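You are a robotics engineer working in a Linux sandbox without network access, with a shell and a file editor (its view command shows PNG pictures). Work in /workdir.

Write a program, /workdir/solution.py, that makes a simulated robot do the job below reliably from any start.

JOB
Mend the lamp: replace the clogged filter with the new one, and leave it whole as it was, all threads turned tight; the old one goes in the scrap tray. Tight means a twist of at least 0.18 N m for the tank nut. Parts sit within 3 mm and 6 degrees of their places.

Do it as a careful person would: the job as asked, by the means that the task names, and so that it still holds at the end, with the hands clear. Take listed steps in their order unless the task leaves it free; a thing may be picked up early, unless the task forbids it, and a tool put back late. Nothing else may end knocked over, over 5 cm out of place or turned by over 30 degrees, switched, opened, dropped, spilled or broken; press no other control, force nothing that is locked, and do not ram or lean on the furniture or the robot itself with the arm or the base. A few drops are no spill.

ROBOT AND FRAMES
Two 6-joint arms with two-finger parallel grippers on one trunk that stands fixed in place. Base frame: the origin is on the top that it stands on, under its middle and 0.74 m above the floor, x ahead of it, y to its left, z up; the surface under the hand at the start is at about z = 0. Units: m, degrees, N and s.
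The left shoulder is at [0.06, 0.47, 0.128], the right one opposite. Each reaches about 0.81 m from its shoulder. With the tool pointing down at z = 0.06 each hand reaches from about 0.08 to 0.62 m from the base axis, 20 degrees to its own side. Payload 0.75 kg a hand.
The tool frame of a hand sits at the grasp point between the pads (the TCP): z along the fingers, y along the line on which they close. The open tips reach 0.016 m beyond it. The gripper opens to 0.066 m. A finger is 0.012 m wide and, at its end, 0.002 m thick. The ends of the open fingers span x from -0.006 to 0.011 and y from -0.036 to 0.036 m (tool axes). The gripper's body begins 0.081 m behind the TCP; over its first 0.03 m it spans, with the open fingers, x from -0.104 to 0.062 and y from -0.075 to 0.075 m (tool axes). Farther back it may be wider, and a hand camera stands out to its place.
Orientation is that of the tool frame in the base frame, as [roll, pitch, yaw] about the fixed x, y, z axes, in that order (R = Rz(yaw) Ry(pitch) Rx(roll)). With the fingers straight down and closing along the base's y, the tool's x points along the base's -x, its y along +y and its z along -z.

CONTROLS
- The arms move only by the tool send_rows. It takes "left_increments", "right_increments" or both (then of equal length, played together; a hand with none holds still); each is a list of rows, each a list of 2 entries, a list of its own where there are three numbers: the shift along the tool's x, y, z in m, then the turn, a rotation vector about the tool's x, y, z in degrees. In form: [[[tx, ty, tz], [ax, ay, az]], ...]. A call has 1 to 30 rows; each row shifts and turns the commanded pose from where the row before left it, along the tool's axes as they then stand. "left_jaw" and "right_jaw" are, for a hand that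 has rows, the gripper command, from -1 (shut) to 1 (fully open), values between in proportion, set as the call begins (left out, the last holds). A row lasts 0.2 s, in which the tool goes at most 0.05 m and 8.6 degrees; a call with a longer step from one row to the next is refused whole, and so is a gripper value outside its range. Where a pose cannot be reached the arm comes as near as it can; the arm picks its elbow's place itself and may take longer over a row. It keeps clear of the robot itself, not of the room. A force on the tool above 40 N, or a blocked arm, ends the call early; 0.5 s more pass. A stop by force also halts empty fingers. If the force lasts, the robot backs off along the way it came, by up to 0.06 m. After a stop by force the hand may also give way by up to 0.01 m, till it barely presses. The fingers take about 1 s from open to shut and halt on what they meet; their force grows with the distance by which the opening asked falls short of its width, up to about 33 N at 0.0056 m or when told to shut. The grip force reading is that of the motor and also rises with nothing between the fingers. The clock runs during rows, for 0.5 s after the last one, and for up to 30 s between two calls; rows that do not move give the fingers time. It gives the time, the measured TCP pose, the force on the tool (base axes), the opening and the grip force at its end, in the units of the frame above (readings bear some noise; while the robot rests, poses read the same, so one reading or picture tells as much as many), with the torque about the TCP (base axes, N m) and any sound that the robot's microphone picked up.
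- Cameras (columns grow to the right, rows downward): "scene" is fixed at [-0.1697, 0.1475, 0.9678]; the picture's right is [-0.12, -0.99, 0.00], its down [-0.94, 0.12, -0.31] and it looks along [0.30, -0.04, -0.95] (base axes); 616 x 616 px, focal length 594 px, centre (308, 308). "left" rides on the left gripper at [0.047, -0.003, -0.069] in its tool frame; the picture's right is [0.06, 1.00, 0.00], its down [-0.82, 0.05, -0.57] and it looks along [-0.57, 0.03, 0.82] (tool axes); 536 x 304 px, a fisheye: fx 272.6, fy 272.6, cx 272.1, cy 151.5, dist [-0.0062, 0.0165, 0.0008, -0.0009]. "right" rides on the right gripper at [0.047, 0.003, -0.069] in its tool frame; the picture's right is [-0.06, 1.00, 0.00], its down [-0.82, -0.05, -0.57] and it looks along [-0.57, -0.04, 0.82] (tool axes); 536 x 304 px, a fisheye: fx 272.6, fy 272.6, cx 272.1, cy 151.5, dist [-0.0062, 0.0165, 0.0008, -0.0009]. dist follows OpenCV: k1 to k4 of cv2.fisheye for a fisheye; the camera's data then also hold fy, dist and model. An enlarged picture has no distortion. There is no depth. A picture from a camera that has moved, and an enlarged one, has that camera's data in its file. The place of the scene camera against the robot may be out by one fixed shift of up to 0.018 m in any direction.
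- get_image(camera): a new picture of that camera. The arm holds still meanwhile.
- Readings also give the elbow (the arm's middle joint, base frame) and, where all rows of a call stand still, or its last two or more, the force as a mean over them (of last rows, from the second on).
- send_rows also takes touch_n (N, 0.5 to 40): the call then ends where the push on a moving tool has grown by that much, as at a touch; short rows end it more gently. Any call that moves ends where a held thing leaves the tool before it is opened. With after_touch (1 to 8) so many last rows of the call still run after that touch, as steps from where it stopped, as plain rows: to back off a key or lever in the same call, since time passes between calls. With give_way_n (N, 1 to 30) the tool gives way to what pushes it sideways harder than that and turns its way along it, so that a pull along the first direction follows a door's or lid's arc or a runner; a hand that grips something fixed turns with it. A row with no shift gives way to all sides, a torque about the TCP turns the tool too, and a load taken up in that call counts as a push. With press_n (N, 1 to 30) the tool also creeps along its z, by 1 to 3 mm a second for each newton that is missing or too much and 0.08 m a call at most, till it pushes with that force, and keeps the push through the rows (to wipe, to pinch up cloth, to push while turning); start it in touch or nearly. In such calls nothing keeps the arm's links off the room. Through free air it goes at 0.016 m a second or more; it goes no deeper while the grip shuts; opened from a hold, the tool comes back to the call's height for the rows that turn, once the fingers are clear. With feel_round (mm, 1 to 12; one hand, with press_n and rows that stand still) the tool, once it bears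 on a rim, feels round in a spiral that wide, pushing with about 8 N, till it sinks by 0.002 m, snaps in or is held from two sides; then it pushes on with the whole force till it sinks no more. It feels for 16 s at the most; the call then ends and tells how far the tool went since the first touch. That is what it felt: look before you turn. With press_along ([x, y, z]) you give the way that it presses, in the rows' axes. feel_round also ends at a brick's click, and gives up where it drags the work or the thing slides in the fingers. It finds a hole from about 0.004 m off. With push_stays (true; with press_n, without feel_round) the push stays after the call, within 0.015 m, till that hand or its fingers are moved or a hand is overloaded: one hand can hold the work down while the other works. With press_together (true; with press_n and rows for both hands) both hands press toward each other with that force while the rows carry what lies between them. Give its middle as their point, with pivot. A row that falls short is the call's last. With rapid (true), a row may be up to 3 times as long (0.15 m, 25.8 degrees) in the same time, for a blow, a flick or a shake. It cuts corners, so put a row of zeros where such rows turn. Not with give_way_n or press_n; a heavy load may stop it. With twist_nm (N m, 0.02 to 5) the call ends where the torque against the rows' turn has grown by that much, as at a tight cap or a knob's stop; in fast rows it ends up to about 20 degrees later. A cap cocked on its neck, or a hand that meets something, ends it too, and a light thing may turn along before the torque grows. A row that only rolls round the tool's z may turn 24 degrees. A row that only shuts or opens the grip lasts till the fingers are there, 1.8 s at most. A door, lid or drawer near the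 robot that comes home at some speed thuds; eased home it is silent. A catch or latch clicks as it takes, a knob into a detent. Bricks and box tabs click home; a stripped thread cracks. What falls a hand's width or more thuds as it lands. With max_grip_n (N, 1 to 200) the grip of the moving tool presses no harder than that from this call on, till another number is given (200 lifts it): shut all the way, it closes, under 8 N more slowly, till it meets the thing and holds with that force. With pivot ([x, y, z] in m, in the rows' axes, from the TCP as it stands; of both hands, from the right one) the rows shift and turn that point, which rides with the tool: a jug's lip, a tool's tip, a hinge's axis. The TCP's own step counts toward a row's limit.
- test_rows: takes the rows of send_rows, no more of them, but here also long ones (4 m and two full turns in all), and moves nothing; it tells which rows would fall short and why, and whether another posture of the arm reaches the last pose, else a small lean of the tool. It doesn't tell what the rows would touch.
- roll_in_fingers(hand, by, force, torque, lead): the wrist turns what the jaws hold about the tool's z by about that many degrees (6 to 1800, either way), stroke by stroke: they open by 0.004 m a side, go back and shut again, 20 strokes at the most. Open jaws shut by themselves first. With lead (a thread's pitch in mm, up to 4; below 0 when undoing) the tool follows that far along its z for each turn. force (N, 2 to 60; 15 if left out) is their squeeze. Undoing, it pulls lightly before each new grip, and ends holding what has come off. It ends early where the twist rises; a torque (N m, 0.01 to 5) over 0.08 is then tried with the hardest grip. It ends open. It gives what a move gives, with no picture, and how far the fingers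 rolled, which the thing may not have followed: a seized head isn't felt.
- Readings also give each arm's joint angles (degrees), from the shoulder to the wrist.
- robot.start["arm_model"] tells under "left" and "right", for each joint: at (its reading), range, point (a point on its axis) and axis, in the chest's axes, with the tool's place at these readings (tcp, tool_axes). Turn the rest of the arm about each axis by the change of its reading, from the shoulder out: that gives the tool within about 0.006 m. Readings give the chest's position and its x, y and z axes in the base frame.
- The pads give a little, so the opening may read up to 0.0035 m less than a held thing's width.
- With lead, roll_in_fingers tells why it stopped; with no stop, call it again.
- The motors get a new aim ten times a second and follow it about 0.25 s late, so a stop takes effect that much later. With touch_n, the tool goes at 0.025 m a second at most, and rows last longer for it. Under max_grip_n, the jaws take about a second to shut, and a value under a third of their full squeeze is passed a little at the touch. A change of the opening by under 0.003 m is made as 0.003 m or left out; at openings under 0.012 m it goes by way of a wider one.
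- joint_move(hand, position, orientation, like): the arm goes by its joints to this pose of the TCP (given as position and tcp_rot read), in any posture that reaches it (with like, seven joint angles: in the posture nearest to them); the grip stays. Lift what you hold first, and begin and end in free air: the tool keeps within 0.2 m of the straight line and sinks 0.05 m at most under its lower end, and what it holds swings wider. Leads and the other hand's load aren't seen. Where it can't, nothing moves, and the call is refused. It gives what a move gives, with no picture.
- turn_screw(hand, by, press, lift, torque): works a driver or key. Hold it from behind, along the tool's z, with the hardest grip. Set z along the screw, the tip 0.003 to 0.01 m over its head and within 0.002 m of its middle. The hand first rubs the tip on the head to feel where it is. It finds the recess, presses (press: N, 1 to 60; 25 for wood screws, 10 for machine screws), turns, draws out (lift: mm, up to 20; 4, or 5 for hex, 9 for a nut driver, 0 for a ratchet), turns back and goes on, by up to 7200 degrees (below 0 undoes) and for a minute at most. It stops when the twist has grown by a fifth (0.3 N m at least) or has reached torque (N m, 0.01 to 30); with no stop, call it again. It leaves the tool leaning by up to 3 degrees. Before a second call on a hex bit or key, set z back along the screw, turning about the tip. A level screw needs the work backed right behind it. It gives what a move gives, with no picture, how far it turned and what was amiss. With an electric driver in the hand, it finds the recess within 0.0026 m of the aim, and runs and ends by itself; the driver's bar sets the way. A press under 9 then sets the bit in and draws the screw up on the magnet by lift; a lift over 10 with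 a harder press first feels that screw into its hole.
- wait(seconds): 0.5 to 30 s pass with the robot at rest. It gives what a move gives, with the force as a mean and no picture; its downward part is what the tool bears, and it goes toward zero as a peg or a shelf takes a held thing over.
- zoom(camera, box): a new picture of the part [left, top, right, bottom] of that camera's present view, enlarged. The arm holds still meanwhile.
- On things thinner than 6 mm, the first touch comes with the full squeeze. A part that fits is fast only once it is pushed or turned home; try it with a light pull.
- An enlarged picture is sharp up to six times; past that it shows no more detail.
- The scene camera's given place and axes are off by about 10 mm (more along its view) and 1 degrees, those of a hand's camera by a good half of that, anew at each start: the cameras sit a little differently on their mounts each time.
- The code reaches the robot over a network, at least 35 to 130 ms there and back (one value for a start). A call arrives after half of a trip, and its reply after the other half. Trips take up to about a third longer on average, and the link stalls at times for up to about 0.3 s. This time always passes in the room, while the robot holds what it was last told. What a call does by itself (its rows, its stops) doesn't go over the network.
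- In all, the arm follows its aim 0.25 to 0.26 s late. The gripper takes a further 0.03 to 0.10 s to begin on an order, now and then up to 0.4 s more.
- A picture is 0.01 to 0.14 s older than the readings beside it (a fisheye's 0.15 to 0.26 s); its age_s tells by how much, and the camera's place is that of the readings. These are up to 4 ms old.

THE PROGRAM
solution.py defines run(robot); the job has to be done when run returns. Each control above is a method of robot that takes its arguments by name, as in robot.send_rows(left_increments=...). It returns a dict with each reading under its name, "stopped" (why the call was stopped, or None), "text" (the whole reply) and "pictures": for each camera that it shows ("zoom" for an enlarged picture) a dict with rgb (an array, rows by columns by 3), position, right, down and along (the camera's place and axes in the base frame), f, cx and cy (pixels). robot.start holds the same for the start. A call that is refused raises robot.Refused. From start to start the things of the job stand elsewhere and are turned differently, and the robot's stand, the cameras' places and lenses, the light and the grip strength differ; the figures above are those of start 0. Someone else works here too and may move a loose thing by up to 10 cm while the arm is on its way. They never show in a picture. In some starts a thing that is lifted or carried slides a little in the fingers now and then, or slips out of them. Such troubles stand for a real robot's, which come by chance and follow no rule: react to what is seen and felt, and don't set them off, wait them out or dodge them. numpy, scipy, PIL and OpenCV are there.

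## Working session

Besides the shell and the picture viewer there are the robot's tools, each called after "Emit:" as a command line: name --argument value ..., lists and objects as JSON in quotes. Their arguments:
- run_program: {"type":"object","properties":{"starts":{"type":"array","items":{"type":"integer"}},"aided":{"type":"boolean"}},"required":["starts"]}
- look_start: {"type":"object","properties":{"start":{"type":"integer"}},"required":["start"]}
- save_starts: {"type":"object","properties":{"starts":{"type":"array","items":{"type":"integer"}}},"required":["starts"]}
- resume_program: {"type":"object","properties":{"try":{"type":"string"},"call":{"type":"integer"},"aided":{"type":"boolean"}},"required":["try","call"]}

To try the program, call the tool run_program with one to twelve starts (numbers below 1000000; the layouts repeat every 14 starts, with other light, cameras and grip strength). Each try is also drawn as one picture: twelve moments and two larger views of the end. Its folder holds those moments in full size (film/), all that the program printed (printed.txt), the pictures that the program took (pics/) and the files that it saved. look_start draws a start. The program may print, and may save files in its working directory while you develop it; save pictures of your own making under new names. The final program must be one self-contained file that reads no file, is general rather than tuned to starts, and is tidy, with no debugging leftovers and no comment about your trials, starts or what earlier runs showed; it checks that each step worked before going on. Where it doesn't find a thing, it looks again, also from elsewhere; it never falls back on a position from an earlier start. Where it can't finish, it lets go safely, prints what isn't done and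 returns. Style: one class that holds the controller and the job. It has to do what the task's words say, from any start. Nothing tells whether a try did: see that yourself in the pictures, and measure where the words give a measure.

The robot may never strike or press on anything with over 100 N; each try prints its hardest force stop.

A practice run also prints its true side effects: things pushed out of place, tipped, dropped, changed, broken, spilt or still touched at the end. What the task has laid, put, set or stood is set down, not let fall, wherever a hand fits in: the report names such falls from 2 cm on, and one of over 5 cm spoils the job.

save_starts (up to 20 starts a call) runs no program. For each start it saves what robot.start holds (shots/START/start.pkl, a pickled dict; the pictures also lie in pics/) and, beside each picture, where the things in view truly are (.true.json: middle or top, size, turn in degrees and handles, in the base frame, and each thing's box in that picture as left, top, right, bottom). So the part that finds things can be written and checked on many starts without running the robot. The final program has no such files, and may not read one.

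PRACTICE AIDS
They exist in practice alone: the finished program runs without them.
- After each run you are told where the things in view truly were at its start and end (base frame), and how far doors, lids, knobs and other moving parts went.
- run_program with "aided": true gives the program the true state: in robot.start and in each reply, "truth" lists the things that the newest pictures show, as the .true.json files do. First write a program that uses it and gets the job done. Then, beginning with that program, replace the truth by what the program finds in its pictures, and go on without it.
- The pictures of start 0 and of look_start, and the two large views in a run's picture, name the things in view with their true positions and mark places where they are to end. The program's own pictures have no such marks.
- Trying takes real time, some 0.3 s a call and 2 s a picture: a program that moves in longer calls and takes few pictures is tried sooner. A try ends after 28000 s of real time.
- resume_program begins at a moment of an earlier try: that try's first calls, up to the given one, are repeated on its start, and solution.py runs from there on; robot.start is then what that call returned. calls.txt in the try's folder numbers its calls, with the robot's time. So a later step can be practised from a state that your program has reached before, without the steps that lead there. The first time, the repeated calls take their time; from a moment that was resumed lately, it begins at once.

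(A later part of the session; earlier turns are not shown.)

```bash
cd /workdir && cat src/e_job.py
```

```text
    # ---- finding things

    def go_lookout(self, hand, name):
        position, yaw, pitch = LOOKOUTS[name]
        self.travel(hand, np.array(position) * [1, SIDE[hand], 1], pointing_down(yaw * SIDE[hand], pitch))

    def withdraw(self, hand):
        """Take the hand out of the other one's way."""
        position, axes = self.pose(hand)
        if position[1] * SIDE[hand] < 0.2 or position[2] < 0.2:
            self.go_lookout(hand, "below")

    def recognise(self, hand, guess, colour, spread):
        """The solid as the hand's camera sees it near the guess, or None."""
        view = self.look_at(hand, [guess], 2 * spread[0] + 0.004)
        body = locate(view, guess, spread)
        if body.score < 0.55 and guess.shape[-1, 1] < 0.03:
            middle, half = along(guess, guess.shape[-1, 1] / 2), guess.shape[-1, 1] / 2
            for heading in np.radians(np.arange(0, 360, 60)):
                axis = rot(np.radians(28) * np.array([np.cos(heading), np.sin(heading), 0])) @ UP
                leaning = locate(view, moved(guess, middle - half * axis, axis), (*spread[:2], 15))
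                body = max(body, leaning, key=lambda b: b.score)
        self.note("recognise", hand, view, [body], colour_share(view, body, colour))
        return body if body.score > 0.36 and colour_share(view, body, colour) > 0.4 else None

    def scan(self, hand, shape, colour):
        """Look for a solid in all that the hand's camera shows."""
        others = [body.base for body in self.loose.values() if body.shape is not shape]
        for guess in sweep(self.snap(hand), shape, colour, 4):
            if any(np.linalg.norm((guess.base - base)[:2]) < 0.025 for base in others):
                continue
            body = self.recognise(hand, guess, colour, (0.006, 0.015, 6))
            if body and abs(along(body, shape[-1, 1] / 2)[2] - shape[-1, 1] / 2) < 0.05:
                return body
        return None

    def search(self, what, shape, colour, hands, first="middle"):
        """Look for a solid from one lookout after the other; returns it and the hand that saw it."""
        for lookout in sorted(LOOKOUTS, key=lambda name: name != first):
            for hand in hands:
                if not self.held[hand]:
                    self.go_lookout(hand, lookout)
                    body = self.scan(hand, shape, colour)
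                    if body:
                        return body, hand
        raise RuntimeError(f"the {what} is not to be seen")

    def get_ready(self, hand):
        """Rise clear of the table's things, and calibrate the hand's camera."""
        position, axes = self.pose(hand)
        for height in (0.31, 0.295, 0.28):
            if position[2] < height and self.path(hand, np.r_[position[:2], height], axes):
                self.move(hand, np.r_[position[:2], height])
                break
        self.move(hand, (0.16, 0.24 * SIDE[hand], 0.29), pointing_down(180))
        for lookout in ("below", "ahead", "middle", "board"):
            self.go_lookout(hand, lookout)
            if self.calibrate(hand) > 0.7:
                return
        raise RuntimeError(f"the {hand} camera does not show its fingers clearly")

    def level(self, hand, lamp):
        """Learn the tool's true attitude and the table's height from the standing lamp."""
        position = self.pose(hand)[0]
        turn = swing(lamp.axis, UP)
        self.lean[hand] = self.lean[hand] + self.arm_plane(hand, position).T @ rotvec(turn)
        self.lamp = solid(lamp.shape, position + turn @ (lamp.base - position))
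        self.floor[hand] = self.lamp.base[2]

    def find_lamp(self, hand):
        """Bring the hand over the lamp, wherever that stands now, and measure it."""
        self.withdraw(OTHER[hand])
        shape = stack(self.on_rod)
        for _ in range(3):
            guess = solid(shape, np.r_[self.lamp.base[:2], self.floor[hand]])
            self.travel(hand, guess.base + (-0.012, 0, CLEAR + 0.035), pointing_down(180))
            lamp = self.recognise(hand, guess, "brass", (0.012, 0.006, 3))
            if lamp:
                self.lamp = lamp
                return lamp
            self.lamp = self.scan(hand, shape, "brass") or self.search("lamp", shape, "brass", [hand, OTHER[hand]])[0]
        raise RuntimeError("the lamp is not to be seen from above")

    def note(self, *a):
        pass

    def survey(self):
        for hand in SIDE:
            self.get_ready(hand)
        for hand in SIDE:
            lamp, seer = self.search("lamp", stack(self.on_rod), "brass", [hand, OTHER[hand]])
            self.level(seer, lamp)
        for hand in SIDE:
            self.level(hand, self.find_lamp(hand))
        self.find_part("left", "new filter")

    # ---- taking hold

    def seated(self, name):
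        """Where a part sits on the lamp."""
        return solid(PARTS[name].shape, along(self.lamp, self.heights[name]), self.lamp.axis)

    def track(self, hand, name, body):
        """Measure again, from close by, a part that was just seen."""
        if name not in self.on_rod:
            view = self.look_at(hand, [body], 0.008)
            body = locate(view, body, (0.003, 0.003, 2))
            self.note("track", hand, view, [body])
            return body
        nut = name == "nut"
        lamp = solid(stack(self.on_rod[:-1] if nut else self.on_rod), self.lamp.base, self.lamp.axis)
        view = self.look_at(hand, [lamp, body], 0.006)
        rise = (body.base - self.lamp.base) @ self.lamp.axis
        lamp = locate(view, lamp, (0.003, 0.003, 1.5), [body] * nut)
        body = fit(view, moved(body, along(lamp, rise), lamp.axis), (0.001, 0.001, 0.3), reaches=(8, 5, 3, 2, 2))
        self.note("track", hand, view, [lamp, body])
        if lamp.score > 0.3:
            self.lamp = lamp
            if nut and body.score > 0.3:
                self.heights[name] = (body.base - lamp.base) @ lamp.axis
        return body

    def grip_pose(self, name, body, yaw, above=0.0):
        """The tool pose that takes a part; the nut has to lie on the axis that the wrist rolls about."""
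        axes = swing(UP, body.axis) @ pointing_down(yaw)
        return along(body, PARTS[name].tips + TIP + above) - axes[:, 0] * (0 if name == "nut" else 0.002), axes

    def home_in(self, hand, name, body, yaw, above, tolerance):
        """Steer the open hand by its camera until it stands as asked; returns the part."""
        for _ in range(7):
            body = self.track(hand, name, body)
            if body.score < 0.3:
                raise Setback(f"the {name} is not where it was")
            goal = self.grip_pose(name, body, yaw, above)
            play = max(tolerance, 0.0018)
            if np.all(np.array(self.miss(hand, *goal)) < (tolerance, play, 1000 * play)):
                break
            self.nudge(hand, *goal, play)
        return body

    def reach_for(self, hand, name, body, yaw):
        """Bring the open fingers round a part; returns the part as it is then seen."""
        piece = PARTS[name]
        self.set_jaw(hand, min(piece.width + 0.018, FULL_OPENING))
        above = piece.height - piece.tips + 0.010
        self.travel(hand, *self.grip_pose(name, body, yaw, above + 0.003))
        body = self.home_in(hand, name, body, yaw, above, 0.003)
        self.move(hand, *self.grip_pose(name, body, yaw, 0.001), stride=0.012)
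        return self.home_in(hand, name, body, yaw, 0.0, 0.0008 if name in self.on_rod else 0.0012)
```

```bash
cd /workdir && cat src/f_hold.py
```

```text
    def in_hand(self, hand):
        """Where the part that the hand holds is now."""
        (position, axes), load = self.pose(hand), self.held[hand]
        narrowed = min(0, (load.width + 0.0005) / PARTS[load.name].width - 1) * ("filter" in load.name)
        squash = np.eye(3) + narrowed * axes @ np.diag([-0.3, 1, 0]) @ axes.T
        return solid(PARTS[load.name].shape, position + axes @ load.base, axes @ load.axis, squash)

    def grasp(self, hand, name, body):
        piece = PARTS[name]
        self.set_jaw(hand, 0, piece.force)
        if not -0.007 < self.opening(hand) - piece.width < 0.003:
            raise Setback(f"the fingers missed the {name}")
        position, axes = self.pose(hand)
        self.held[hand] = SimpleNamespace(name=name, width=self.opening(hand), axis=body.axis @ axes,
                                          base=(body.base - position) @ axes * [1, 0, 1])

    def check_hold(self, hand):
        """Measure how the part lies between the fingers."""
        guess = self.in_hand(hand)
        view = self.look_at(hand, [guess], 0.006)
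        body = locate(view, guess, (0.002, 0.002, 3))
        self.note("hold", hand, view, [body], (body.base - guess.base) * 1000)
        if body.score > 0.3:
            (position, axes), load = self.pose(hand), self.held[hand]
            load.base, load.axis = (body.base - position) @ axes, body.axis @ axes

    def release(self, hand):
        width, self.held[hand] = PARTS[self.held[hand].name].width, None
        self.set_jaw(hand, min(width + 0.016, FULL_OPENING))

    def carry_pose(self, hand, base, yaw):
        """The tool pose at which the held part stands upright on this point."""
        load, axes = self.held[hand], pointing_down(yaw)
        axes = swing(axes @ load.axis, UP) @ axes
        return base - axes @ load.base, axes

    def best_yaw(self, hand, pose_at, ignore):
        """The yaw at which the hand has most room, as near to straight ahead as may be."""
        def merit(yaw):
            pose = pose_at(yaw)
            return min(self.clearance(*pose, ignore), 0.02) - abs(yaw - 180) * 2e-5 - (not self.reaches(hand, *pose))
        return max(range(90, 271, 15), key=merit)

    # ---- on the table

    def find_part(self, hand, name):
        """Bring the hand over a loose part, wherever that is now, and measure it."""
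        piece = PARTS[name]
        self.withdraw(OTHER[hand])
        for _ in range(3):
            guess = self.loose.get(name)
            if guess:
                self.travel(hand, np.r_[guess.base[:2] - (0.01, 0), CLEAR + 0.03], pointing_down(180))
                body = self.recognise(hand, guess, piece.colour, (0.01, 0.008, 5))
                if body:
                    self.loose[name] = body
                    return body
            self.loose[name] = (guess and self.scan(hand, piece.shape, piece.colour)
                                or self.search(name, piece.shape, piece.colour, [hand, OTHER[hand]], "board")[0])
        raise Setback(f"the {name} is not to be seen from above")

    def pick_up(self, hand, name):
        body = self.find_part(hand, name)
        yaw = self.best_yaw(hand, lambda yaw: self.grip_pose(name, body, yaw), name)
        self.grasp(hand, name, self.reach_for(hand, name, body, yaw))
        del self.loose[name]
        self.move(hand, self.pose(hand)[0] + 0.025 * UP)
        self.check_hold(hand)

    def free_spot(self, hand, name):
        """A place on the hand's board, as far from the other things as the board allows."""
        height = self.floor[hand] + BOARD_TOP
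        grid = table_grid(height)
        for lookout in ("board", "below", "beside"):
            self.go_lookout(hand, lookout)
            for mat in patches(self.snap(hand), "red", height):
                if mat.sum() * CELL ** 2 > 1.5 * TRAY_SIZE.prod() and grid[mat][:, 1].mean() * SIDE[hand] > 0:
                    room = cv2.distanceTransform(mat.astype(np.uint8), cv2.DIST_L2, 5)[::4, ::4] * CELL
                    room -= PARTS[name].shape[0, 0]
                    spots, room = grid[::4, ::4][room > 0], room[room > 0]
                    others = np.array([grid[mat].mean(0)] * (not self.loose) + [b.base for b in self.loose.values()])
                    merits = []
                    for spot, margin in zip(spots, room):
                        pose = self.grip_pose(name, solid(PARTS[name].shape, spot), 180)
                        gaps = [np.linalg.norm((spot - body.base)[:2]) - PARTS[name].spread - PARTS[other].spread
                                for other, body in self.loose.items()]
                        merits.append(min(margin, self.clearance(*pose) - 0.01, *gaps, 0.016)
                                      + 0.05 * np.linalg.norm(others - spot, axis=1).min())
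                    for spot in spots[np.argsort(merits)[::-1]]:
                        if self.reaches(hand, *self.grip_pose(name, solid(PARTS[name].shape, spot), 180)):
                            return spot
        raise Setback(f"no free place for the {name} is to be seen")

    def set_down(self, hand, spot, yaw):
        """Lower the held part until it stands, let go and rise."""
        name = self.held[hand].name
        position, axes = self.carry_pose(hand, spot, yaw)
        self.travel(hand, position + 0.022 * UP, axes)
        self.check_hold(hand)
        position, axes = self.carry_pose(hand, spot, yaw)
        for _ in range(3):
            stopped = self.glide(hand, position - 0.016 * UP, axes, 0.003, touch_n=5)
            self.note("touch", hand, None, [], self.pose(hand)[0][2] - position[2])
            if not stopped or self.pose(hand)[0][2] < position[2] + 0.008:
                break
        self.loose[name] = solid(PARTS[name].shape, self.in_hand(hand).base)
        self.release(hand)
        self.move(hand, self.pose(hand)[0] + (PARTS[name].height - PARTS[name].tips + 0.025) * UP, stride=0.012)
        body = self.recognise(hand, self.loose[name], PARTS[name].colour, (0.004, 0.005, 4))
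        if not body:
            raise Setback(f"the {name} does not stand where it was put")
        self.loose[name] = body

    def find_tray(self, hand):
        """Measure the scrap tray from beside it, where a load does not hide it."""
        for lookout in ("ahead", *LOOKOUTS):
            if not self.tray:
                self.go_lookout(hand, lookout)
                self.tray = tray_in(self.snap(hand), self.floor[hand])
            if self.tray:
                self.travel(hand, self.tray.middle + (-0.025, 0.09 * SIDE[hand], 0.22), pointing_down(180))
                self.tray = tray_in(self.snap(hand), self.floor[hand])
                if self.tray:
                    return self.tray
        raise Setback("the scrap tray is not to be seen")

    # ---- on the rod

    def post(self, watcher, bearing):
        """The pose from which a hand watches the rod; bearing turns it from the side to the front."""
        yaw = SIDE[watcher] * (90 - bearing)
        out = rot(UP * np.radians(yaw))[:, 0]
        return np.r_[self.lamp.base[:2], self.floor[watcher] + 0.14] + 0.17 * out, pointing_down(yaw, 45)

    def bearings(self, watcher):
        """Two bearings, 35 degrees apart, at which the watching hand has room; the sideways one last."""
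        def merit(bearing):
            return min(self.clearance(*self.post(watcher, b), "lamp") for b in (bearing, bearing + 35))
        first = max(range(0, -36, -5), key=lambda bearing: min(merit(bearing), 0.03))
        return sorted((first, first + 35), key=abs, reverse=True)

    def start_watch(self, watcher, bearing):
        """Post the watching hand, and let it measure the lamp at rest."""
        self.travel(watcher, *self.post(watcher, bearing))
        guess = solid(stack(self.on_rod), np.r_[self.lamp.base[:2], self.floor[watcher]])
        self.rest = self.recognise(watcher, guess, "brass", (0.012, 0.008, 3))
        if not self.rest:
            raise Setback("the lamp is not where it was")

    def expect(self, height, spread):
        """Begin to follow the held part's misfit: its sideways offset from the rod, its height on
        the lamp and its tilt against the rod."""
        self.misfit = np.array([0, 0, height, 0, 0])
        self.doubt = np.diag([spread] * 3 + [np.radians(2)] * 2) ** 2

    def watch(self, hand, touching):
        """Let the other hand measure the misfit; returns the lamp as it sees it.  While the part
        touches the rod, a lean of the lamp counts as the part's own."""
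        piece, rest, misfit = PARTS[self.held[hand].name], self.rest, self.misfit
        lamp = solid(stack([name for name in self.on_rod if PARTS[name] is not piece]), rest.base, rest.axis)
        body = moved(self.in_hand(hand), along(rest, misfit[2]) + np.r_[misfit[:2], 0],
                     unit(rest.axis + np.r_[misfit[3:], 0]))
        for spread in (float(np.clip(np.sqrt(self.doubt.diagonal()[:3].max()), 0.002, 0.01)), 0.012):
            view = self.look_at(OTHER[hand], [lamp, body], 0.004 + 2 * spread)
            found = locate(view, body, (spread, spread, 3))
            if found.score > 0.3:
                break
        body, lamp = found, locate(view, lamp, (0.002, 0.002, 1.5), [found])
        if min(body.score, lamp.score) < 0.25:
            self.note("lost", OTHER[hand], view, [lamp, body])
            raise Setback(f"the {self.held[hand].name} and the lamp are not seen as expected")
        if not touching:
            self.rest = lamp
        rod = solid(POT, lamp.base, self.rest.axis)
        height = (body.base - rod.base) @ rod.axis
        seen = np.r_[(body.base - along(rod, height))[:2], height, (body.axis - rod.axis)[:2]]
        sight = unit(body.base - view.eye)
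        noise = np.diag([0.0002] * 3 + [np.radians(0.4)] * 2) ** 2
        noise[:3, :3] += np.outer(sight, sight) * 0.004 ** 2
        noise[3:, 3:] += np.outer(sight[:2], sight[:2]) * np.radians(2) ** 2
        gain = self.doubt @ np.linalg.inv(self.doubt + noise)
        self.misfit, self.doubt = misfit + gain @ (seen - misfit), self.doubt - gain @ self.doubt
        self.note("watch", OTHER[hand], view, [lamp, body], seen[:3] * 1000, np.degrees(seen[3:]), self.misfit[:3] * 1000, np.degrees(self.misfit[3:]))
        return lamp

    def steer(self, hand, height, play=0.0005):
        """Move the held part so as to undo its misfit and bring it within play of this height."""
        before, (position, axes) = self.in_hand(hand), self.pose(hand)
        shift = np.array([0, 0, height]) - self.misfit[:3]
        turn = swing(before.axis, unit(before.axis - np.r_[self.misfit[3:], 0]))
        goal = before.base + shift + turn @ (position - before.base), turn @ axes
        self.nudge(hand, *goal, play)
        after = self.in_hand(hand)
        self.misfit = self.misfit + np.r_[after.base - before.base, (after.axis - before.axis)[:2]]
        drift = 0.0003 + 0.04 * np.linalg.norm(shift)
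        self.doubt = self.doubt + np.diag([drift, drift, 3 * drift] + [np.radians(0.4)] * 2) ** 2

    def centre(self, hand, height, tolerance):
        """Hold the part upright over the rod, near this height; returns how far off it was."""
        entry, offsets = PARTS[self.held[hand].name].entry, []
        for attempt in range(12):
            self.watch(hand, False)
            offsets.append(np.linalg.norm(self.misfit[:2] + entry * self.misfit[3:]))
            tilt = np.degrees(np.linalg.norm(self.misfit[3:]))
            if offsets[-1] < tolerance * (1 + attempt / 8) and abs(self.misfit[2] - height) < 0.0035 and tilt < 1.5:
                return offsets[0]
            self.steer(hand, height, 0.003)
        raise Setback(f"the {self.held[hand].name} cannot be centred over the rod")

    def slide_up(self, hand):
        """Draw the held part off the rod, in steps that keep it in line."""
        for _ in range(16):
            lamp = self.watch(hand, True)
            if self.misfit[2] > ROD_TOP + 0.006:
                return
            lifted = (lamp.base - self.rest.base) @ self.rest.axis
            self.steer(hand, self.misfit[2] + (-lifted if lifted > 0.003 else 0.018))
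        raise Setback(f"the {self.held[hand].name} sticks on the rod")

    def slide_down(self, hand, seat):
        """Lead the held part down the rod to this height, in steps that keep it in line."""
        step, stalls = 0.01, 0
        while self.misfit[2] > seat + 0.001:
            before = self.misfit[2]
            goal = max(before - step, seat - 0.002)
            self.steer(hand, goal)
            self.watch(hand, True)
            stalled = before - self.misfit[2] < 0.4 * (before - goal)
            step, stalls = (0.006, stalls + 1) if stalled else (min(step + 0.005, 0.018), 0)
            if stalls == 2 and self.misfit[2] > seat + 0.002:
                raise Setback(f"the {self.held[hand].name} does not go down the rod")
            if stalls == 2:
                return

    def rise_clear(self, hand):
        position, load = self.pose(hand)[0], self.held[hand]
        height = CLEAR + TIP + (PARTS[load.name].tips if load else 0.005)
        if position[2] < height:
            self.move(hand, np.r_[position[:2], height], stride=0.012)

    def lamp_yaw(self, hand, name):
        return self.best_yaw(hand, lambda yaw: self.grip_pose(name, self.seated(name), yaw), "lamp")

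    def take_off(self, hand, name):
        self.find_lamp(hand)
        if name == "tank":
            self.heading = self.measure_heading(hand, self.seated(name))
        self.start_watch(OTHER[hand], self.bearings(OTHER[hand])[-1])
        if name == "nut":
            self.unscrew(hand)
        else:
            self.grasp(hand, name, self.reach_for(hand, name, self.seated(name), self.lamp_yaw(hand, name)))
            self.expect(PARTS[name].seat, 0.001)
        self.on_rod.remove(name)
        self.slide_up(hand)
        self.check_hold(hand)

    def put_on(self, hand, yaw):
        """Thread the held part onto the rod and lead it down to where it rests."""
        name, watcher = self.held[hand].name, OTHER[hand]
        piece, (oblique, sideways) = PARTS[name], self.bearings(watcher)
        self.start_watch(watcher, oblique)
        self.travel(hand, *self.carry_pose(hand, np.r_[self.lamp.base[:2], self.floor[hand] + CLEAR], yaw))
        self.check_hold(hand)
        self.expect(CLEAR, 0.01)
        hover = ROD_TOP - piece.entry + 0.006
        self.centre(hand, ROD_TOP + 0.012, 0.002)
        self.centre(hand, hover, 0.0008)
        for bearing in (sideways, oblique, sideways):
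            self.start_watch(watcher, bearing)
            if self.centre(hand, hover, 0.0005) < 0.002:
                break
        self.slide_down(hand, piece.seat + THREAD * (name == "nut"))

    def measure_heading(self, hand, tank):
        """Which way the tank's reflector faces, or None where no view shows it clearly."""
        for yaw in (180, 180 - 60 * SIDE[hand], 180 + 60 * SIDE[hand]):
            axes = pointing_down(yaw)
            pose = along(tank, 0.15) + 0.022 * axes[:, 0], axes
            if self.reaches(hand, *pose) and self.clearance(*pose, "lamp") > -0.01:
                self.travel(hand, *pose)
                view = self.look_at(hand, [tank], 0.02)
                tank = locate(view, tank, (0.003, 0.003, 2))
                heading, score = heading_in(view, tank)
                self.note("heading", hand, view, [tank, reflector(tank, heading)], heading, score)
                if score > 0.19:
                    return heading
        return None

    def sits_on_lamp(self, watcher, name):
        """Whether the watching hand sees this part at rest on the lamp."""
        piece, rest = PARTS[name], self.rest
        lamp = solid(stack([other for other in self.on_rod if other != name]), rest.base, rest.axis)
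        travel = THREAD * (name == "nut")
        body = solid(piece.shape, along(rest, piece.seat + travel / 2), rest.axis)
        view = self.look_at(watcher, [lamp, body], 0.012)
        body = locate(view, body, (0.003 + travel / 4, 0.002, 1.5))
        lamp = locate(view, lamp, (0.003, 0.002, 1.5), [body])
        height = (body.base - lamp.base) @ lamp.axis
        self.note("sits", watcher, view, [lamp, body], height * 1000, colour_share(view, body, piece.colour))
        sits = (min(body.score, lamp.score) > 0.3 and colour_share(view, body, piece.colour) > 0.25
                and -0.002 < height - piece.seat < 0.002 + travel)
        if sits and name == "nut":
            self.heights[name] = height
        return sits

    # ---- the nut

    def stroke(self, hand, nut, degrees, effort, **options):
        """Grip the nut, hold the lamp down by it and turn; returns why the turn stopped."""
        self.grasp(hand, "nut", nut)
        relaxed = self.bear_down(hand, effort)
        stopped = self.roll(hand, degrees, **options)
        self.note("stroke", hand, None, [], self.heights["nut"] * 1000)
        self.ease_off(hand, relaxed)
        return stopped

    def regrip(self, hand, nut, yaw):
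        """Let go of the nut and stand ready for the next stroke."""
        self.release(hand)
        self.roll(hand, yaw_of(self.pose(hand)[1]) - yaw, 23)
        return self.home_in(hand, "nut", nut, yaw, 0.0, 0.0008)

    def unscrew(self, hand):
        """Undo the nut until it lifts off the tank; ends holding it."""
        nut = self.reach_for(hand, "nut", self.seated("nut"), STROKE[0])
        self.grasp(hand, "nut", nut)
        relaxed = self.bear_down_with(hand, 14)
        self.roll(hand, -30, 5)
        self.ease_off(hand, relaxed)
        for _ in range(32):
            nut = self.regrip(hand, nut, STROKE[0])
            self.stroke(hand, nut, STROKE[0] - STROKE[1], 0.3)
            if self.heights["nut"] > PARTS["nut"].seat + THREAD - 0.0018:
                self.expect(self.heights["nut"], 0.001)
                self.watch(hand, True)
                height = self.misfit[2]
                self.steer(hand, height + 0.005)
                self.watch(hand, True)
                if self.misfit[2] > height + 0.0015:
                    return
                self.steer(hand, height)
        raise Setback("the nut does not come off")

    def screw_down(self, hand, nut):
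        """Run the nut down the thread until it meets the tank; returns it, with the fingers open."""
        heights = []
        while len(heights) < 6 or heights[-6] - heights[-1] > 0.0008:
            low = self.heights["nut"] < PARTS["nut"].seat + 0.0012
            stopped = self.stroke(hand, nut, STROKE[1] - STROKE[0], 0.5 if low else 0.25,
                                  step=6 if low else 12, twist_nm=0.12)
            nut = self.regrip(hand, nut, STROKE[1])
            heights.append(self.heights["nut"])
            if stopped and heights[-1] < PARTS["nut"].seat + 0.001:
                return nut
        raise Setback("the nut does not run down its thread")

    def tighten(self, hand, nut):
        """Hold the lamp down by its nut, and turn that in small steps until it is tight."""
        self.grasp(hand, "nut", nut)
        relaxed, turned, most = self.bear_down_with(hand, 20), 0, 0
        while most < TIGHT and turned < 100 and self.twist(hand) > most - 0.1:
            step = float(np.clip((TIGHT + 0.02 - self.twist(hand)) / 0.035, 2, 8))
            self.roll(hand, step)
            turned, most = turned + step, max(most, self.twist(hand))
            self.note("tighten", hand, None, [], self.twist(hand), turned)
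        self.ease_off(hand, relaxed)
        self.release(hand)
        if most < TIGHT:
            raise Setback("the nut is not tight yet")
```

```bash
cd /workdir && cat src/g_steps.py src/z_run.py dev.py build.sh solution.py mont.py
```

```text
    # ---- the steps

    def choose_hand(self, name):
        """The hand that holds a part, else the one that is to take it."""
        for hand, load in self.held.items():
            if load and load.name == name:
                return hand
        if name in self.loose:
            first = "left" if self.loose[name].base[1] > 0 else "right"
        else:
            first = "left" if "filter" in name else "right"
        top = self.grip_pose(name, solid(PARTS[name].shape, np.r_[self.lamp.base[:2], CLEAR + 0.005]), 180)
        return first if self.reaches(first, *top) else OTHER[first]

    def fetch(self, hand, name):
        if name in self.on_rod:
            self.take_off(hand, name)
        elif not self.held[hand]:
            self.pick_up(hand, name)

    def put_aside(self, name):
        hand = self.choose_hand(name)
        if not self.held[hand]:
            self.spots[name] = self.free_spot(hand, name)
        self.fetch(hand, name)
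        self.set_down(hand, self.spots[name], 180)

    def scrap(self, name):
        hand = self.choose_hand(name)
        if not self.tray:
            self.find_tray(hand)
        self.fetch(hand, name)
        tray = self.find_tray(hand)
        self.set_down(hand, tray.middle, np.degrees(np.arctan2(tray.long[1], tray.long[0])) % 180 + 90)

    def put_back(self, name):
        hand = self.choose_hand(name)
        if name in self.on_rod:
            return
        if name == "tank" and not self.held[hand]:
            heading = self.measure_heading(hand, self.find_part(hand, name))
            self.fetch(hand, name)
            self.tank_yaw = yaw_of(self.pose(hand)[1]) + wrap(self.heading - heading)
        self.fetch(hand, name)
        self.put_on(hand, self.tank_yaw if name == "tank" else self.lamp_yaw(hand, name))
        self.release(hand)
        self.rise_clear(hand)
        self.on_rod.append(name)
        if not self.sits_on_lamp(OTHER[hand], name):
            raise Setback(f"the {name} is not seen to sit on the lamp")

    def screw_on(self, name):
        hand = self.choose_hand(name)
        if name in self.on_rod:
            self.find_lamp(hand)
            nut = self.reach_for(hand, name, self.seated(name), STROKE[1])
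        else:
            self.fetch(hand, name)
            self.put_on(hand, STROKE[1])
            self.on_rod.append(name)
            nut, self.heights[name] = self.in_hand(hand), self.misfit[2]
            self.lamp = solid(stack(self.on_rod), along(nut, -self.misfit[2]))
        self.tighten(hand, self.screw_down(hand, nut))
        self.rise_clear(hand)

    def recover(self):
        """After a setback: free the hands, and find out where a part has gone that left them."""
        for hand in SIDE:
            self.command[hand] = self.joints(hand)
            if not self.held[hand] or self.held[hand].name in self.on_rod:
                self.held[hand] = None
                self.set_jaw(hand, FULL_OPENING)
            self.rise_clear(hand)
        while self.dropped:
            name, (hand, body) = self.dropped.popitem()
            if name in self.on_rod:
                continue
            if np.linalg.norm((body.base - self.lamp.base)[:2]) < 0.025 and self.sits_on_lamp(OTHER[hand], name):
                self.on_rod.append(name)
            else:
                self.loose[name] = solid(body.shape, np.r_[body.base[:2], self.floor[hand] + BOARD_TOP / 2])

    def persist(self, step, *arguments):
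        for _ in range(4):
            try:
                return step(*arguments)
            except Setback as setback:
                print(f"Setback: {setback}.")
                self.recover()
        raise RuntimeError("a step failed again and again")

    def mend(self):
        steps = [("find the lamp and the new filter", self.survey),
                 ("take the nut off", self.put_aside, "nut"),
                 ("take the tank off", self.put_aside, "tank"),
                 ("take the cup off", self.put_aside, "cup"),
                 ("lay the clogged filter in the scrap tray", self.scrap, "old filter"),
                 ("put the new filter on", self.put_back, "new filter"),
                 ("put the cup back", self.put_back, "cup"),
                 ("put the tank back", self.put_back, "tank"),
                 ("screw the nut on tight", self.screw_on, "nut")]
        while steps:
            self.persist(*steps[0][1:])
            self.note("done", "left", None, [], steps[0][0])
            steps.pop(0)
        for hand in SIDE:
            self.withdraw(hand)
        print("The lamp is mended.")


def run(robot):
    LampMender(robot).mend()
import sys,pickle,time,copy
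sys.path.insert(0,'/workdir')
from mend import *
import mend
np.set_printoptions(precision=1,suppress=True,linewidth=190)
def mm(x): return np.round(np.asarray(x)*1000,1)
def draw(v,bodies,others=True):
    im=(255*(v.rgb/255.)**.7).astype(np.uint8).copy()
    im[v.free==0]//=2;im[v.free==0,2]+=40
    for k,b in enumerate(bodies):
        P,_=outline(b,v.eye,7*np.linalg.norm(v.eye-b.base)/v.focal,[o for o in bodies if o is not b])
        if len(P):
          for u in project(v,P):
            if np.abs(u).max()<5000: cv2.circle(im,(int(round(u[0]*8)),int(round(u[1]*8))),6,[(0,255,0),(0,255,255),(255,0,255)][k%3],-1,cv2.LINE_AA,3)
        cv2.putText(im,'%.2f'%b.score,(5+60*k,im.shape[0]-8),0,.6,(0,255,0),2)
    return im
def slim(v):
    v=copy.copy(v);v.image=None;v.responses={};return v
def fat(v):
    v.image=np.sqrt(v.rgb.astype(np.float32)+6);return v
NAMES=('carbide pot','water tank','tank nut','filter cup','filter','clogged filter')
class Dev(LampMender):
    def __init__(s,robot):
        s.n=0;super().__init__(robot)
    def call(s,c,**k):
        s.n+=1;return super().call(c,**k)
    def follow(s,hand,path,**k):
        c0=s.command[hand].copy();s._aim=None
        r=super().follow(hand,path,**k)
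        if len(path)==2: s.__dict__.setdefault('nudges',[]).append((hand,path[0],path[1],c0,s._aim,s.joints(hand)))
        return r
    def play(s,hand,commands,**k):
        s._aim=commands[-1].copy();return super().play(hand,commands,**k)
    def recover(s):
        print(s.n,'RECOVER',s.state.get('stopped'),s.extra(),s.tr(NAMES) if 'truth' in s.robot.start and not any(s.held.values()) else '');super().recover()
    def thing(s,name):
        for t in s.state.get('truth',[]):
            if t['name']==name and 'centre' in t: return t
    verbose=True;k=0;dump=();keep=True
    def note(s,tag,hand,view,bodies,*a):
        if tag=='done':
            print(s.n,'DONE',*a,s.tr(NAMES) if 'truth' in s.robot.start else '');s.save(a[0][-8:].replace(' ','_')+'_%d'%s.n,False) if s.keep else 0;return
        if view is None:
            if s.verbose: print(s.n,tag,hand[0],s.ft(hand),*np.round(a,2),s.extra()[:18])
            return
        s.k+=1
        if tag in s.dump: pickle.dump((slim(view),bodies,s.pose(hand),s.opening(hand)),open('n%03d_%s.pkl'%(s.k,tag),'wb'))
        cv2.imwrite('n%03d_%s.jpg'%(s.k,tag),draw(view,bodies)[:,:,::-1])
        if s.verbose:
            p,R=s.pose(hand)
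            if tag=='watch': print(s.n,'n%d'%s.k,'W %.2f %.2f'%(bodies[0].score,bodies[1].score),*(() if bodies[0] is s.rest else ('lamp',mm(bodies[0].base-s.rest.base),np.degrees(bodies[0].axis-s.rest.axis)[:2])),'seen',*a,'Fz %.0f'%s.state[OTHER[hand]+'_force'][2]);return
            if tag!='track' or s.verbose>1: print(s.n,'n%d'%s.k,tag,hand[0],*['| %.2f %s t%s'%(b.score,mm(b.base),np.degrees(b.axis[:2])) for b in bodies],*[round(float(x),2) if np.ndim(x)==0 else x for x in a])
    def tr(s,names=('carbide pot','water tank','tank nut')):
        s.call('get_image',camera='scene')
        return ' '.join('%s %d %d %d y%d t%s;'%(n[:3]+n[-1],*mm(t['centre']),t['yaw'],t['tilt']) for n in names for t in [s.thing(n)] if t)
    def ft(s,h): return 'p %s F %s Tz %.2f w %.1f g %.0f'%(mm(s.pose(h)[0]),np.array(s.state[h+'_force']),s.state[h+'_torque'][2],s.opening(h)*1000,s.state[h+'_grasp_force'])
    def extra(s): return '; '.join(l for l in s.state['text'].split('\n') if not l.startswith(('left_','right_','chest','t:','truth')) and 'joints allow' not in l)[:75]
    def save(s,name,top=True):
        d={k:v for k,v in s.__dict__.items() if k not in('robot','state')}
        pickle.dump(d,open(('/workdir/' if top else '')+'snap_%s.pkl'%name,'wb'));top and print('SAVED',name,'at call',s.n)
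def restore(cls,robot,name):
    b=cls.__new__(cls);b.spots={};b.dropped={};b.heights={n:p.seat for n,p in PARTS.items()};b.tank_yaw=None;b.tray=None;b.__dict__.update(pickle.load(open(name if '/' in name else '/workdir/snap_%s.pkl'%name,'rb')))
    b.robot=robot
    for x in [b.lamp,getattr(b,'rest',None),*b.loose.values()]:
        if x: x.squash=np.eye(3)
    b.state=dict(robot.start);b.call('wait',seconds=.5);return b

def go(robot,b=None,fn=None):
    import traceback
    out=sys.stdout;log=open('log.txt','w')
    class Tee:
        line=''
        def write(t,x):
            log.write(x);t.line+=x
            if x.endswith('\n'):
                if any(k in t.line for k in('Setback','ERROR','mended','Not done')): out.write(t.line[:200].rstrip()+'\n')
                t.line=''
        def flush(t): log.flush()
    sys.stdout=Tee()
    b=b or Dev(robot)
    try: (fn or b.mend)()
    except Exception as e:
        print('ERROR',b.n,repr(e),[f.name for f in traceback.extract_tb(e.__traceback__)][2:]);traceback.print_exc(file=log)
    pickle.dump(getattr(b,'nudges',[]),open('nudges.pkl','wb'));log.close();sys.stdout=out
cd /workdir; cat src/*.py > mend.py
import sys
sys.path.insert(0,'/workdir')
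from dev import *
def run(robot):
    go(robot)
import sys
from PIL import Image, ImageDraw
def mont(files,out,cols=4,scale=1.0,labels=None):
    ims=[Image.open(f).convert('RGB') if isinstance(f,str) else Image.fromarray(f) for f in files]
    ims=[i.resize((int(i.width*scale),int(i.height*scale)),Image.LANCZOS) for i in ims]
    w=max(i.width for i in ims);h=max(i.height for i in ims)
    rows=(len(ims)+cols-1)//cols
    M=Image.new('RGB',(w*cols,h*rows))
    d=ImageDraw.Draw(M)
    for k,i in enumerate(ims):
        M.paste(i,((k%cols)*w,(k//cols)*h))
        t=labels[k] if labels else (files[k][-40:] if isinstance(files[k],str) else str(k))
        d.text(((k%cols)*w+3,(k//cols)*h+3),t,fill=(0,255,255))
    M.save(out)
if __name__=='__main__':
    mont(sys.argv[4:],sys.argv[1],int(sys.argv[2]),float(sys.argv[3]))
```

```bash
cd /workdir && ls runs | tail -12 && grep -n "tighten\|DONE\|Setback\|RECOVER" runs/031_start0/log.txt | cut -c1-220
```

```text
024_start0
024_start5
025_start0
026_start0
027_start0
028_start0
029_start0
030_start0
031_start0
031_start1
031_start11
031_start13
9:51 DONE find the lamp and the new filter cart 166 -25 64 y-160 t0; watk 164 -20 79 y-160 t0; tant 166 -25 125 y-160 t0; filr 9 206 21 y-47 t0;
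41:303 DONE take the nut off cart 164 -27 64 y-156 t0; watk 161 -22 79 y-156 t0; tant 160 -313 17 y-77 t0; filr 9 206 21 y-47 t0;
53:Setback: the tank slipped out of the fingers.
54:353 RECOVER stopped in row 6 (right hand): the held thing left the tool; the commanded pose is now the measured one stopped in row 6 (right hand): the held thing left the tool; the commanded  cart 164 -27 64 y-156 t0;
71:411 DONE take the tank off cart 164 -27 64 y-156 t0; watk 77 -255 49 y168 t0; tant 160 -311 17 y-76 t0; filp 163 -27 64 y-156 t0; filr 9 206 21 y-47 t0; clor 163 -27 59 y-156 t0;
84:461 DONE take the cup off cart 164 -27 64 y-156 t0; watk 77 -255 49 y168 t0; tant 160 -311 17 y-76 t0; filp 170 -179 18 y-157 t0; filr 9 206 21 y-47 t0; clor 163 -27 59 y-156 t0;
97:529 DONE lay the clogged filter in the scrap tray cart 164 -28 64 y-157 t0; watk 77 -255 49 y168 t0; tant 160 -311 17 y-76 t0; filp 170 -179 18 y-157 t0; filr 9 206 21 y-47 t0; clor 314 160 15 y-160 t0;
122:Setback: the new filter is not seen to sit on the lamp.
123:614 RECOVER None 2.70 times; it has an f, cx and cy of its own cart 164 -28 64 y-157 t0; watk 77 -255 49 y168 t0; tant 160 -311 17 y-76 t0; filp 170 -179 18 y-157 t0; filr 164 -29 59 y-121 t0; clor 314 160 15 y-160 t
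124:618 DONE put the new filter on cart 164 -28 64 y-157 t0; watk 77 -255 49 y168 t0; tant 160 -311 17 y-76 t0; filp 170 -179 18 y-157 t0; filr 164 -29 59 y-121 t0; clor 314 160 15 y-160 t0;
142:681 DONE put the cup back cart 164 -28 64 y-157 t0; watk 77 -255 49 y168 t0; tant 160 -311 17 y-76 t0; filp 164 -29 64 y-136 t0; filr 164 -29 59 y-121 t0; clor 314 160 15 y-160 t0;
167:766 DONE put the tank back cart 164 -28 64 y-157 t0; watk 161 -23 79 y-157 t0; tant 160 -311 17 y-76 t0; filr 164 -29 59 y-121 t0; clor 314 160 15 y-160 t0;
199:1006 tighten r p [162.1 -25.5 136.9] F [ 3.   5.5 13.3] Tz 0.06 w 26.5 g 33 0.04 8.0 
200:1007 tighten r p [161.3 -26.2 135.8] F [ 4.6  9.  14.2] Tz 0.25 w 26.5 g 33 0.24 16.0 
201:1008 tighten r p [160.9 -26.6 135.3] F [ 2.6  6.3 12.7] Tz 0.36 w 26.5 g 33 0.34 20.45 
202:1009 tighten r p [160.6 -26.7 135.2] F [ 1.5  1.8 11.1] Tz 0.34 w 26.2 g 33 0.32 22.45 
203:1010 tighten r p [160.3 -26.9 135. ] F [ 3.1 12.7 18.6] Tz 0.30 w 26.5 g 33 0.31 24.81 
204:1011 tighten r p [159.4 -27.1 134.4] F [ 2.6 10.9 18.2] Tz 0.15 w 26.0 g 33 0.16 27.5 
205:Setback: the nut is not tight yet.
206:1013 RECOVER None  cart 166 -30 64 y-162 t0; watk 164 -25 79 y-162 t0; tant 166 -30 125 y-31 t0; filr 166 -31 59 y-125 t0; clor 314 160 15 y-160 t0;
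209:1066 tighten r p [162.9 -26.7 137.4] F [ 4.3 15.8 18.7] Tz -0.03 w 26.5 g 33 -0.03 8.0 
210:1067 tighten r p [165.2 -28.8 136.7] F [ 5.   8.9 16.6] Tz 0.10 w 26.2 g 33 0.1 16.0 
211:1068 tighten r p [164.8 -29.6 135.8] F [ 2.9  4.  14.7] Tz 0.26 w 26.2 g 33 0.25 24.0 
212:1069 tighten r p [164.5 -29.8 135.2] F [ 5.2 12.6 17.7] Tz 0.25 w 26.2 g 33 0.25 28.38 
213:1070 tighten r p [164.1 -29.9 134.9] F [ 3.6  6.8 15.5] Tz 0.37 w 26.5 g 33 0.37 32.56 
214:1071 tighten r p [163.4 -30.3 134.6] F [ 2.7  5.5 14.8] Tz 0.23 w 26.2 g 34 0.22 34.56 
215:Setback: the nut is not tight yet.
216:1073 RECOVER None  cart 169 -30 64 y-169 t0; watk 168 -25 79 y-169 t0; tant 169 -30 125 y-38 t0; filr 168 -30 59 y-134 t0; clor 314 160 15 y-160 t0;
219:1118 tighten r p [169.1 -28.3 138.3] F [ 4.7  7.5 16.6] Tz 0.42 w 26.5 g 33 0.41 8.0 
220:1121 DONE screw the nut on tight cart 170 -33 64 y-178 t0; watk 170 -28 79 y-178 t0; tant 170 -33 125 y-49 t0; filr 170 -33 59 y-143 t0; clor 314 160 15 y-160 t0;
```

```bash
cd /workdir && grep -n "DONE\|Setback\|RECOVER\|ERROR" runs/031_start13/log.txt | cut -c1-260; echo; tail -75 runs/031_start13/log.txt | cut -c1-200 | head -70
```

```text
7:46 DONE find the lamp and the new filter cart 103 67 64 y-92 t0; watk 98 67 79 y-92 t0; tant 103 67 125 y-92 t0; filr 36 231 21 y-128 t0;
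36:362 DONE take the nut off cart 101 66 64 y-88 t0; watk 95 66 79 y-88 t0; tant 163 -324 17 y-16 t0; filr 36 231 21 y-128 t0;
51:426 DONE take the tank off cart 101 66 64 y-88 t0; watk 146 284 49 y-43 t0; tant 163 -324 17 y-16 t0; filp 101 66 64 y-88 t0; filr 36 231 21 y-128 t0; clor 101 67 59 y-88 t0;
64:486 DONE take the cup off cart 101 66 64 y-88 t0; watk 146 284 49 y-43 t0; tant 163 -324 17 y-16 t0; filp 48 -220 18 y-118 t0; filr 36 231 21 y-128 t0; clor 101 67 59 y-88 t0;
77:560 DONE lay the clogged filter in the scrap tray cart 101 66 64 y-88 t0; watk 146 284 49 y-43 t0; tant 163 -324 17 y-16 t0; filp 48 -220 18 y-118 t0; filr 36 231 21 y-128 t0; clor 300 179 15 y-119 t0;
110:Setback: the new filter cannot be centred over the rod.
111:673 RECOVER None  
133:Setback: the new filter does not go down the rod.
134:735 RECOVER None 3.13 times; it has an f, cx and cy of its own 
162:Setback: the new filter cannot be centred over the rod.
163:817 RECOVER None  
187:Setback: the new filter cannot be centred over the rod.
188:887 RECOVER None  
189:ERROR 890 RuntimeError('a step failed again and again') ['persist']

714 n180 W 0.73 0.49 lamp [-0.4 -0.1 -0.1] [0.1 0. ] seen [  1.1  -1.1 128.4] [0.2 0.7] [  1.4  -2.2 128.5] [-0.   0.8] Fz 2
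717 n181 W 0.73 0.44 lamp [-0.4 -0.3  0. ] [0. 0.] seen [  0.4   1.7 119.5] [-6.8 -3.4] [  0.6   0.4 119.7] [-4.4 -1.2] Fz 2
720 n182 W 0.73 0.48 lamp [-0.3 -0.2 -0.1] [ 0. -0.] seen [  0.    2.9 101. ] [-0.4 -1.5] [  0.4   1.1 101.4] [-0.3 -0.7] Fz 4
723 n183 W 0.73 0.45 lamp [-0.3 -0.2 -0.1] [0.1 0. ] seen [ 0.8 -0.8 82.8] [-0.9 -0.7] [ 0.5  0.5 82.4] [-0.6 -0.4] Fz 5
726 n184 W 0.70 0.44 lamp [-0.3 -0.3  0. ] [ 0.1 -0. ] seen [ 0.8 -1.2 63. ] [-0.9 -0.2] [ 0.5  0.  62.5] [-0.6 -0.4] Fz 5
729 n185 W 0.69 0.43 lamp [-0.3 -0.4  0.1] [ 0.1 -0. ] seen [ 0.3  0.6 52.8] [0.  0.5] [ 0.5 -0.  53.1] [0.2 0.4] Fz 21
732 n186 W 0.69 0.42 lamp [-0.2 -0.6  0.1] [ 0.1 -0. ] seen [ 0.4  0.1 52.6] [0.5 0.6] [ 0.5 -0.2 52.7] [0.2 0.6] Fz 29
735 n187 W 0.69 0.39 lamp [-0.2 -0.6  0.1] [ 0.1 -0. ] seen [ 0.4  0.2 51.8] [-0.8  0.2] [ 0.5 -0.3 52.1] [-0.4  0.5] Fz 31
Setback: the new filter does not go down the rod.
735 RECOVER None 3.13 times; it has an f, cx and cy of its own 
742 n188 recognise r | 0.75 [86.6 69.8  1.9] t[0.4 0.6] 0.98
745 n189 hold l | 0.29 [103.7  63.7 141.8] t[-0.4 -1.6] [3.3 2.5 1.9]
746 n190 W 0.74 0.44 seen [-13.5  -8.3 146.2] [-0.5 -0.4] [-13.   -6.7 146.1] [-0.4 -0.1] Fz -4
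749 n191 W 0.75 0.42 seen [ -2.2  -4.7 142.3] [-1.5  1.2] [ -1.6  -2.8 142.1] [-1.1  1. ] Fz 3
752 n192 W 0.74 0.41 seen [ -0.1  -0.2 141.1] [-0.   0.5] [ -0.1  -0.1 141.1] [-0.1  0.7] Fz 1
753 n193 W 0.75 0.42 seen [ -0.1  -0.2 141. ] [-0.   0.6] [ -0.1  -0.1 141.1] [-0.1  0.6] Fz 1
756 n194 W 0.75 0.39 seen [  0.3  -1.4 136.7] [-3.2  1.2] [  0.4  -1.  136.7] [-1.8  1.4] Fz 2
759 n195 W 0.76 0.39 seen [  0.7   1.3 128.9] [ 1.  -1.5] [  0.6   1.4 129. ] [ 0.8 -0.7] Fz -5
762 n196 W 0.76 0.39 seen [  1.2   1.4 133.6] [ 0.8 -1. ] [  1.    1.1 133.6] [ 0.8 -0.8] Fz -4
765 n197 W 0.76 0.37 seen [  5.5  -2.5 133.8] [ 0.1 -2.1] [  4.1  -3.2 133.9] [ 0.3 -1. ] Fz -1
768 n198 W 0.76 0.43 seen [  6.3  -4.2 136.1] [ 2.  -1.5] [  5.5  -4.  136.1] [ 1.3 -0.3] Fz 2
771 n199 W 0.79 0.43 seen [  1.7  -1.2 135.3] [0.3 0.1] [  1.6  -0.9 135.2] [0.3 0.2] Fz 2
774 n200 W 0.79 0.38 seen [ -1.8   1.5 135.2] [1.2 0. ] [ -1.7   1.  135.2] [ 1.1 -0.3] Fz -1
777 n201 W 0.79 0.39 seen [  1.1  -0.7 135.5] [0.4 0. ] [  0.8  -0.7 135.5] [0.6 0.2] Fz 2
782 n202 recognise r | 0.74 [105.9  71.    2.3] t[-1.   0.5] 0.97
783 n203 W 0.77 0.35 seen [ -5.   -1.5 135.4] [-2.7  1.5] [ -2.5  -9.6 136.4] [-0.7 -1.7] Fz 1
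786 n204 W 0.79 0.41 seen [ -5.2  -2.  134.5] [0.  0.8] [ -4.8  -2.3 134.5] [0.1 0. ] Fz 2
789 n205 W 0.79 0.47 seen [ -5.7  -1.5 134.1] [1.2 1.5] [ -5.   -1.2 134.1] [0.8 0.4] Fz 1
792 n206 W 0.80 0.44 seen [  1.3   0.6 134.3] [0.2 1. ] [  1.1   0.6 134.3] [0.  0.3] Fz 1
795 n207 W 0.80 0.50 seen [ -4.8  -1.  134.3] [1.1 1.1] [ -3.8  -1.1 134.3] [0.9 0.6] Fz 2
798 n208 W 0.79 0.46 seen [  1.8   0.4 134.3] [0.5 1.1] [  1.6   0.3 134.3] [0.4 0.6] Fz -0
801 n209 W 0.79 0.46 seen [  2.3   0.6 134.3] [0.2 1. ] [  1.9   0.3 134.3] [0.5 0.6] Fz 1
804 n210 W 0.79 0.51 seen [ -3.2  -1.4 134.3] [0.7 1.1] [ -2.4  -1.6 134.3] [0.5 0.9] Fz -2
807 n211 W 0.79 0.45 seen [  0.3  -1.1 134.2] [0.2 1.5] [  0.2  -1.1 134.2] [0.  0.9] Fz -1
810 n212 W 0.79 0.46 seen [ -4.8  -1.3 133.9] [1.2 2.1] [ -3.9  -1.3 133.9] [0.9 1.1] Fz -0
813 n213 W 0.79 0.45 seen [  3.3   0.9 134.2] [0.3 1.4] [  2.8   0.6 134.2] [0.3 0.9] Fz -2
816 n214 W 0.79 0.42 seen [ -5.1  -0.6 133.9] [1.6 1.9] [ -4.2  -1.1 134. ] [1.5 1.2] Fz -4
Setback: the new filter cannot be centred over the rod.
817 RECOVER None  
824 n215 recognise r | 0.77 [86.6 69.4  1.9] t[0.4 0.6] 0.97
827 n216 hold l | 0.23 [104.   64.2 150. ] t[0.4 1.7] [1.8 1.2 2.4]
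828 n217 W 0.73 0.43 seen [  0.9  -5.9 152.3] [0.2 1.7] [  1.2  -5.2 152.3] [-0.1  0.9] Fz -5
831 n218 W 0.77 0.40 seen [ -0.7  -5.1 145.6] [-1.   0.8] [ -0.6  -4.5 145.6] [-0.5  0.9] Fz 5
834 n219 W 0.78 0.40 seen [ -1.3  -0.4 139.2] [-0.3 -1.2] [ -1.2  -0.4 139.2] [-0.3 -0.3] Fz 5
835 n220 W 0.78 0.41 seen [ -1.9  -0.5 139.2] [ 0.6 -1.3] [ -1.5  -0.4 139.2] [ 0.1 -0.6] Fz 5
838 n221 W 0.78 0.34 seen [ -1.6   0.2 134.4] [ 0.8 -1.1] [ -1.6   0.2 134.4] [ 0.5 -0.6] Fz 5
841 n222 W 0.78 0.35 seen [ -0.2   0.3 134.3] [ 2.1 -1.2] [ -0.1   0.4 134.3] [ 1.3 -1. ] Fz 4
844 n223 W 0.77 0.38 seen [  0.4   0.4 133.1] [ 1.8 -2.6] [  0.4   0.5 133.1] [ 1.3 -1.6] Fz 4
847 n224 W 0.77 0.39 seen [ -0.4   0.1 134.1] [-1.  -0.9] [ -0.4  -0.1 134.1] [-0.5 -0.1] Fz 2
852 n225 recognise r | 0.70 [106.   70.7   1.9] t[-1.   0.5] 0.96
853 n226 W 0.75 0.30 seen [ -5.4  -1.6 133.4] [0.2 0.9] [ -3.3  -8.3 134.7] [-0.1  0.7] Fz 2
856 n227 W 0.75 0.38 seen [ -5.6  -1.1 134.3] [0.6 0.9] [ -5.1  -1.3 134.3] [0.4 0.5] Fz 0
859 n228 W 0.77 0.44 seen [ -6.5  -0.8 134.5] [-0.3  0.8] [ -5.7  -0.9 134.5] [-0.5  0.3] Fz -1
862 n229 W 0.77 0.50 seen [ -4.5  -1.1 134.5] [-0.3  0.9] [ -3.9  -1.5 134.6] [-0.2  0.4] Fz 0
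865 n230 W 0.80 0.53 seen [ -4.7  -0.9 134.3] [0.7 1.1] [ -4.   -0.8 134.3] [0.5 0.4] Fz -2
868 n231 W 0.80 0.54 seen [ -1.1  -0.1 134.3] [0.4 0.9] [ -1.1  -0.  134.4] [0.2 0.3] Fz -2
871 n232 W 0.80 0.50 seen [ -4.4  -1.3 134.4] [0.1 1. ] [ -3.4  -1.2 134.4] [0.  0.5] Fz -4
874 n233 W 0.80 0.51 seen [ -5.1  -2.3 134.4] [0.2 1. ] [ -4.3  -2.2 134.4] [-0.2  0.6] Fz -2
877 n234 W 0.81 0.51 seen [ -4.8  -0.5 134.3] [0.4 1. ] [ -4.2  -0.2 134.3] [0.3 0.2] Fz -1
880 n235 W 0.80 0.44 seen [ -4.6  -0.8 134.7] [-1.5  0.1] [ -3.9  -0.6 134.8] [-1.2  0.1] Fz -1
883 n236 W 0.79 0.44 seen [ -3.4  -2.6 134.8] [-1.9  0.2] [ -2.7  -2.3 134.7] [-1.3  0.3] Fz 2
886 n237 W 0.79 0.45 seen [ -5.2  -1.3 134.8] [-0.9 -0.7] [ -4.3  -1.3 134.9] [-0.7 -0.2] Fz -0
Setback: the new filter cannot be centred over the rod.
887 RECOVER None  
ERROR 890 RuntimeError('a step failed again and again') ['persist']
Traceback (most recent call last):
  File "/workdir/dev.py", line 81, in go
    try: (fn or b.mend)()
         ~~~~~~~~~~~~~~^^
  File "/workdir/mend.py", line 1453, in mend
```

```bash
cd /workdir/runs/031_start13 && ls | head -20 && python3 ../../mont.py /workdir/m1.png 4 0.75 n18[1-7]_*.jpg n189_*.jpg n19[2578]_*.jpg n20[789]_*.jpg n210_*.jpg; python3 -c "
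from PIL import Image; print(Image.open('/workdir/m1.png').size)"
```

```text
calls.txt
film
film.png
log.txt
n001_recognise.jpg
n002_recognise.jpg
n003_recognise.jpg
n004_recognise.jpg
n005_recognise.jpg
n006_recognise.jpg
n007_recognise.jpg
n008_recognise.jpg
n009_track.jpg
n010_track.jpg
n011_track.jpg
n012_track.jpg
n013_track.jpg
n014_track.jpg
n015_track.jpg
n016_track.jpg
(1608, 1608)
```

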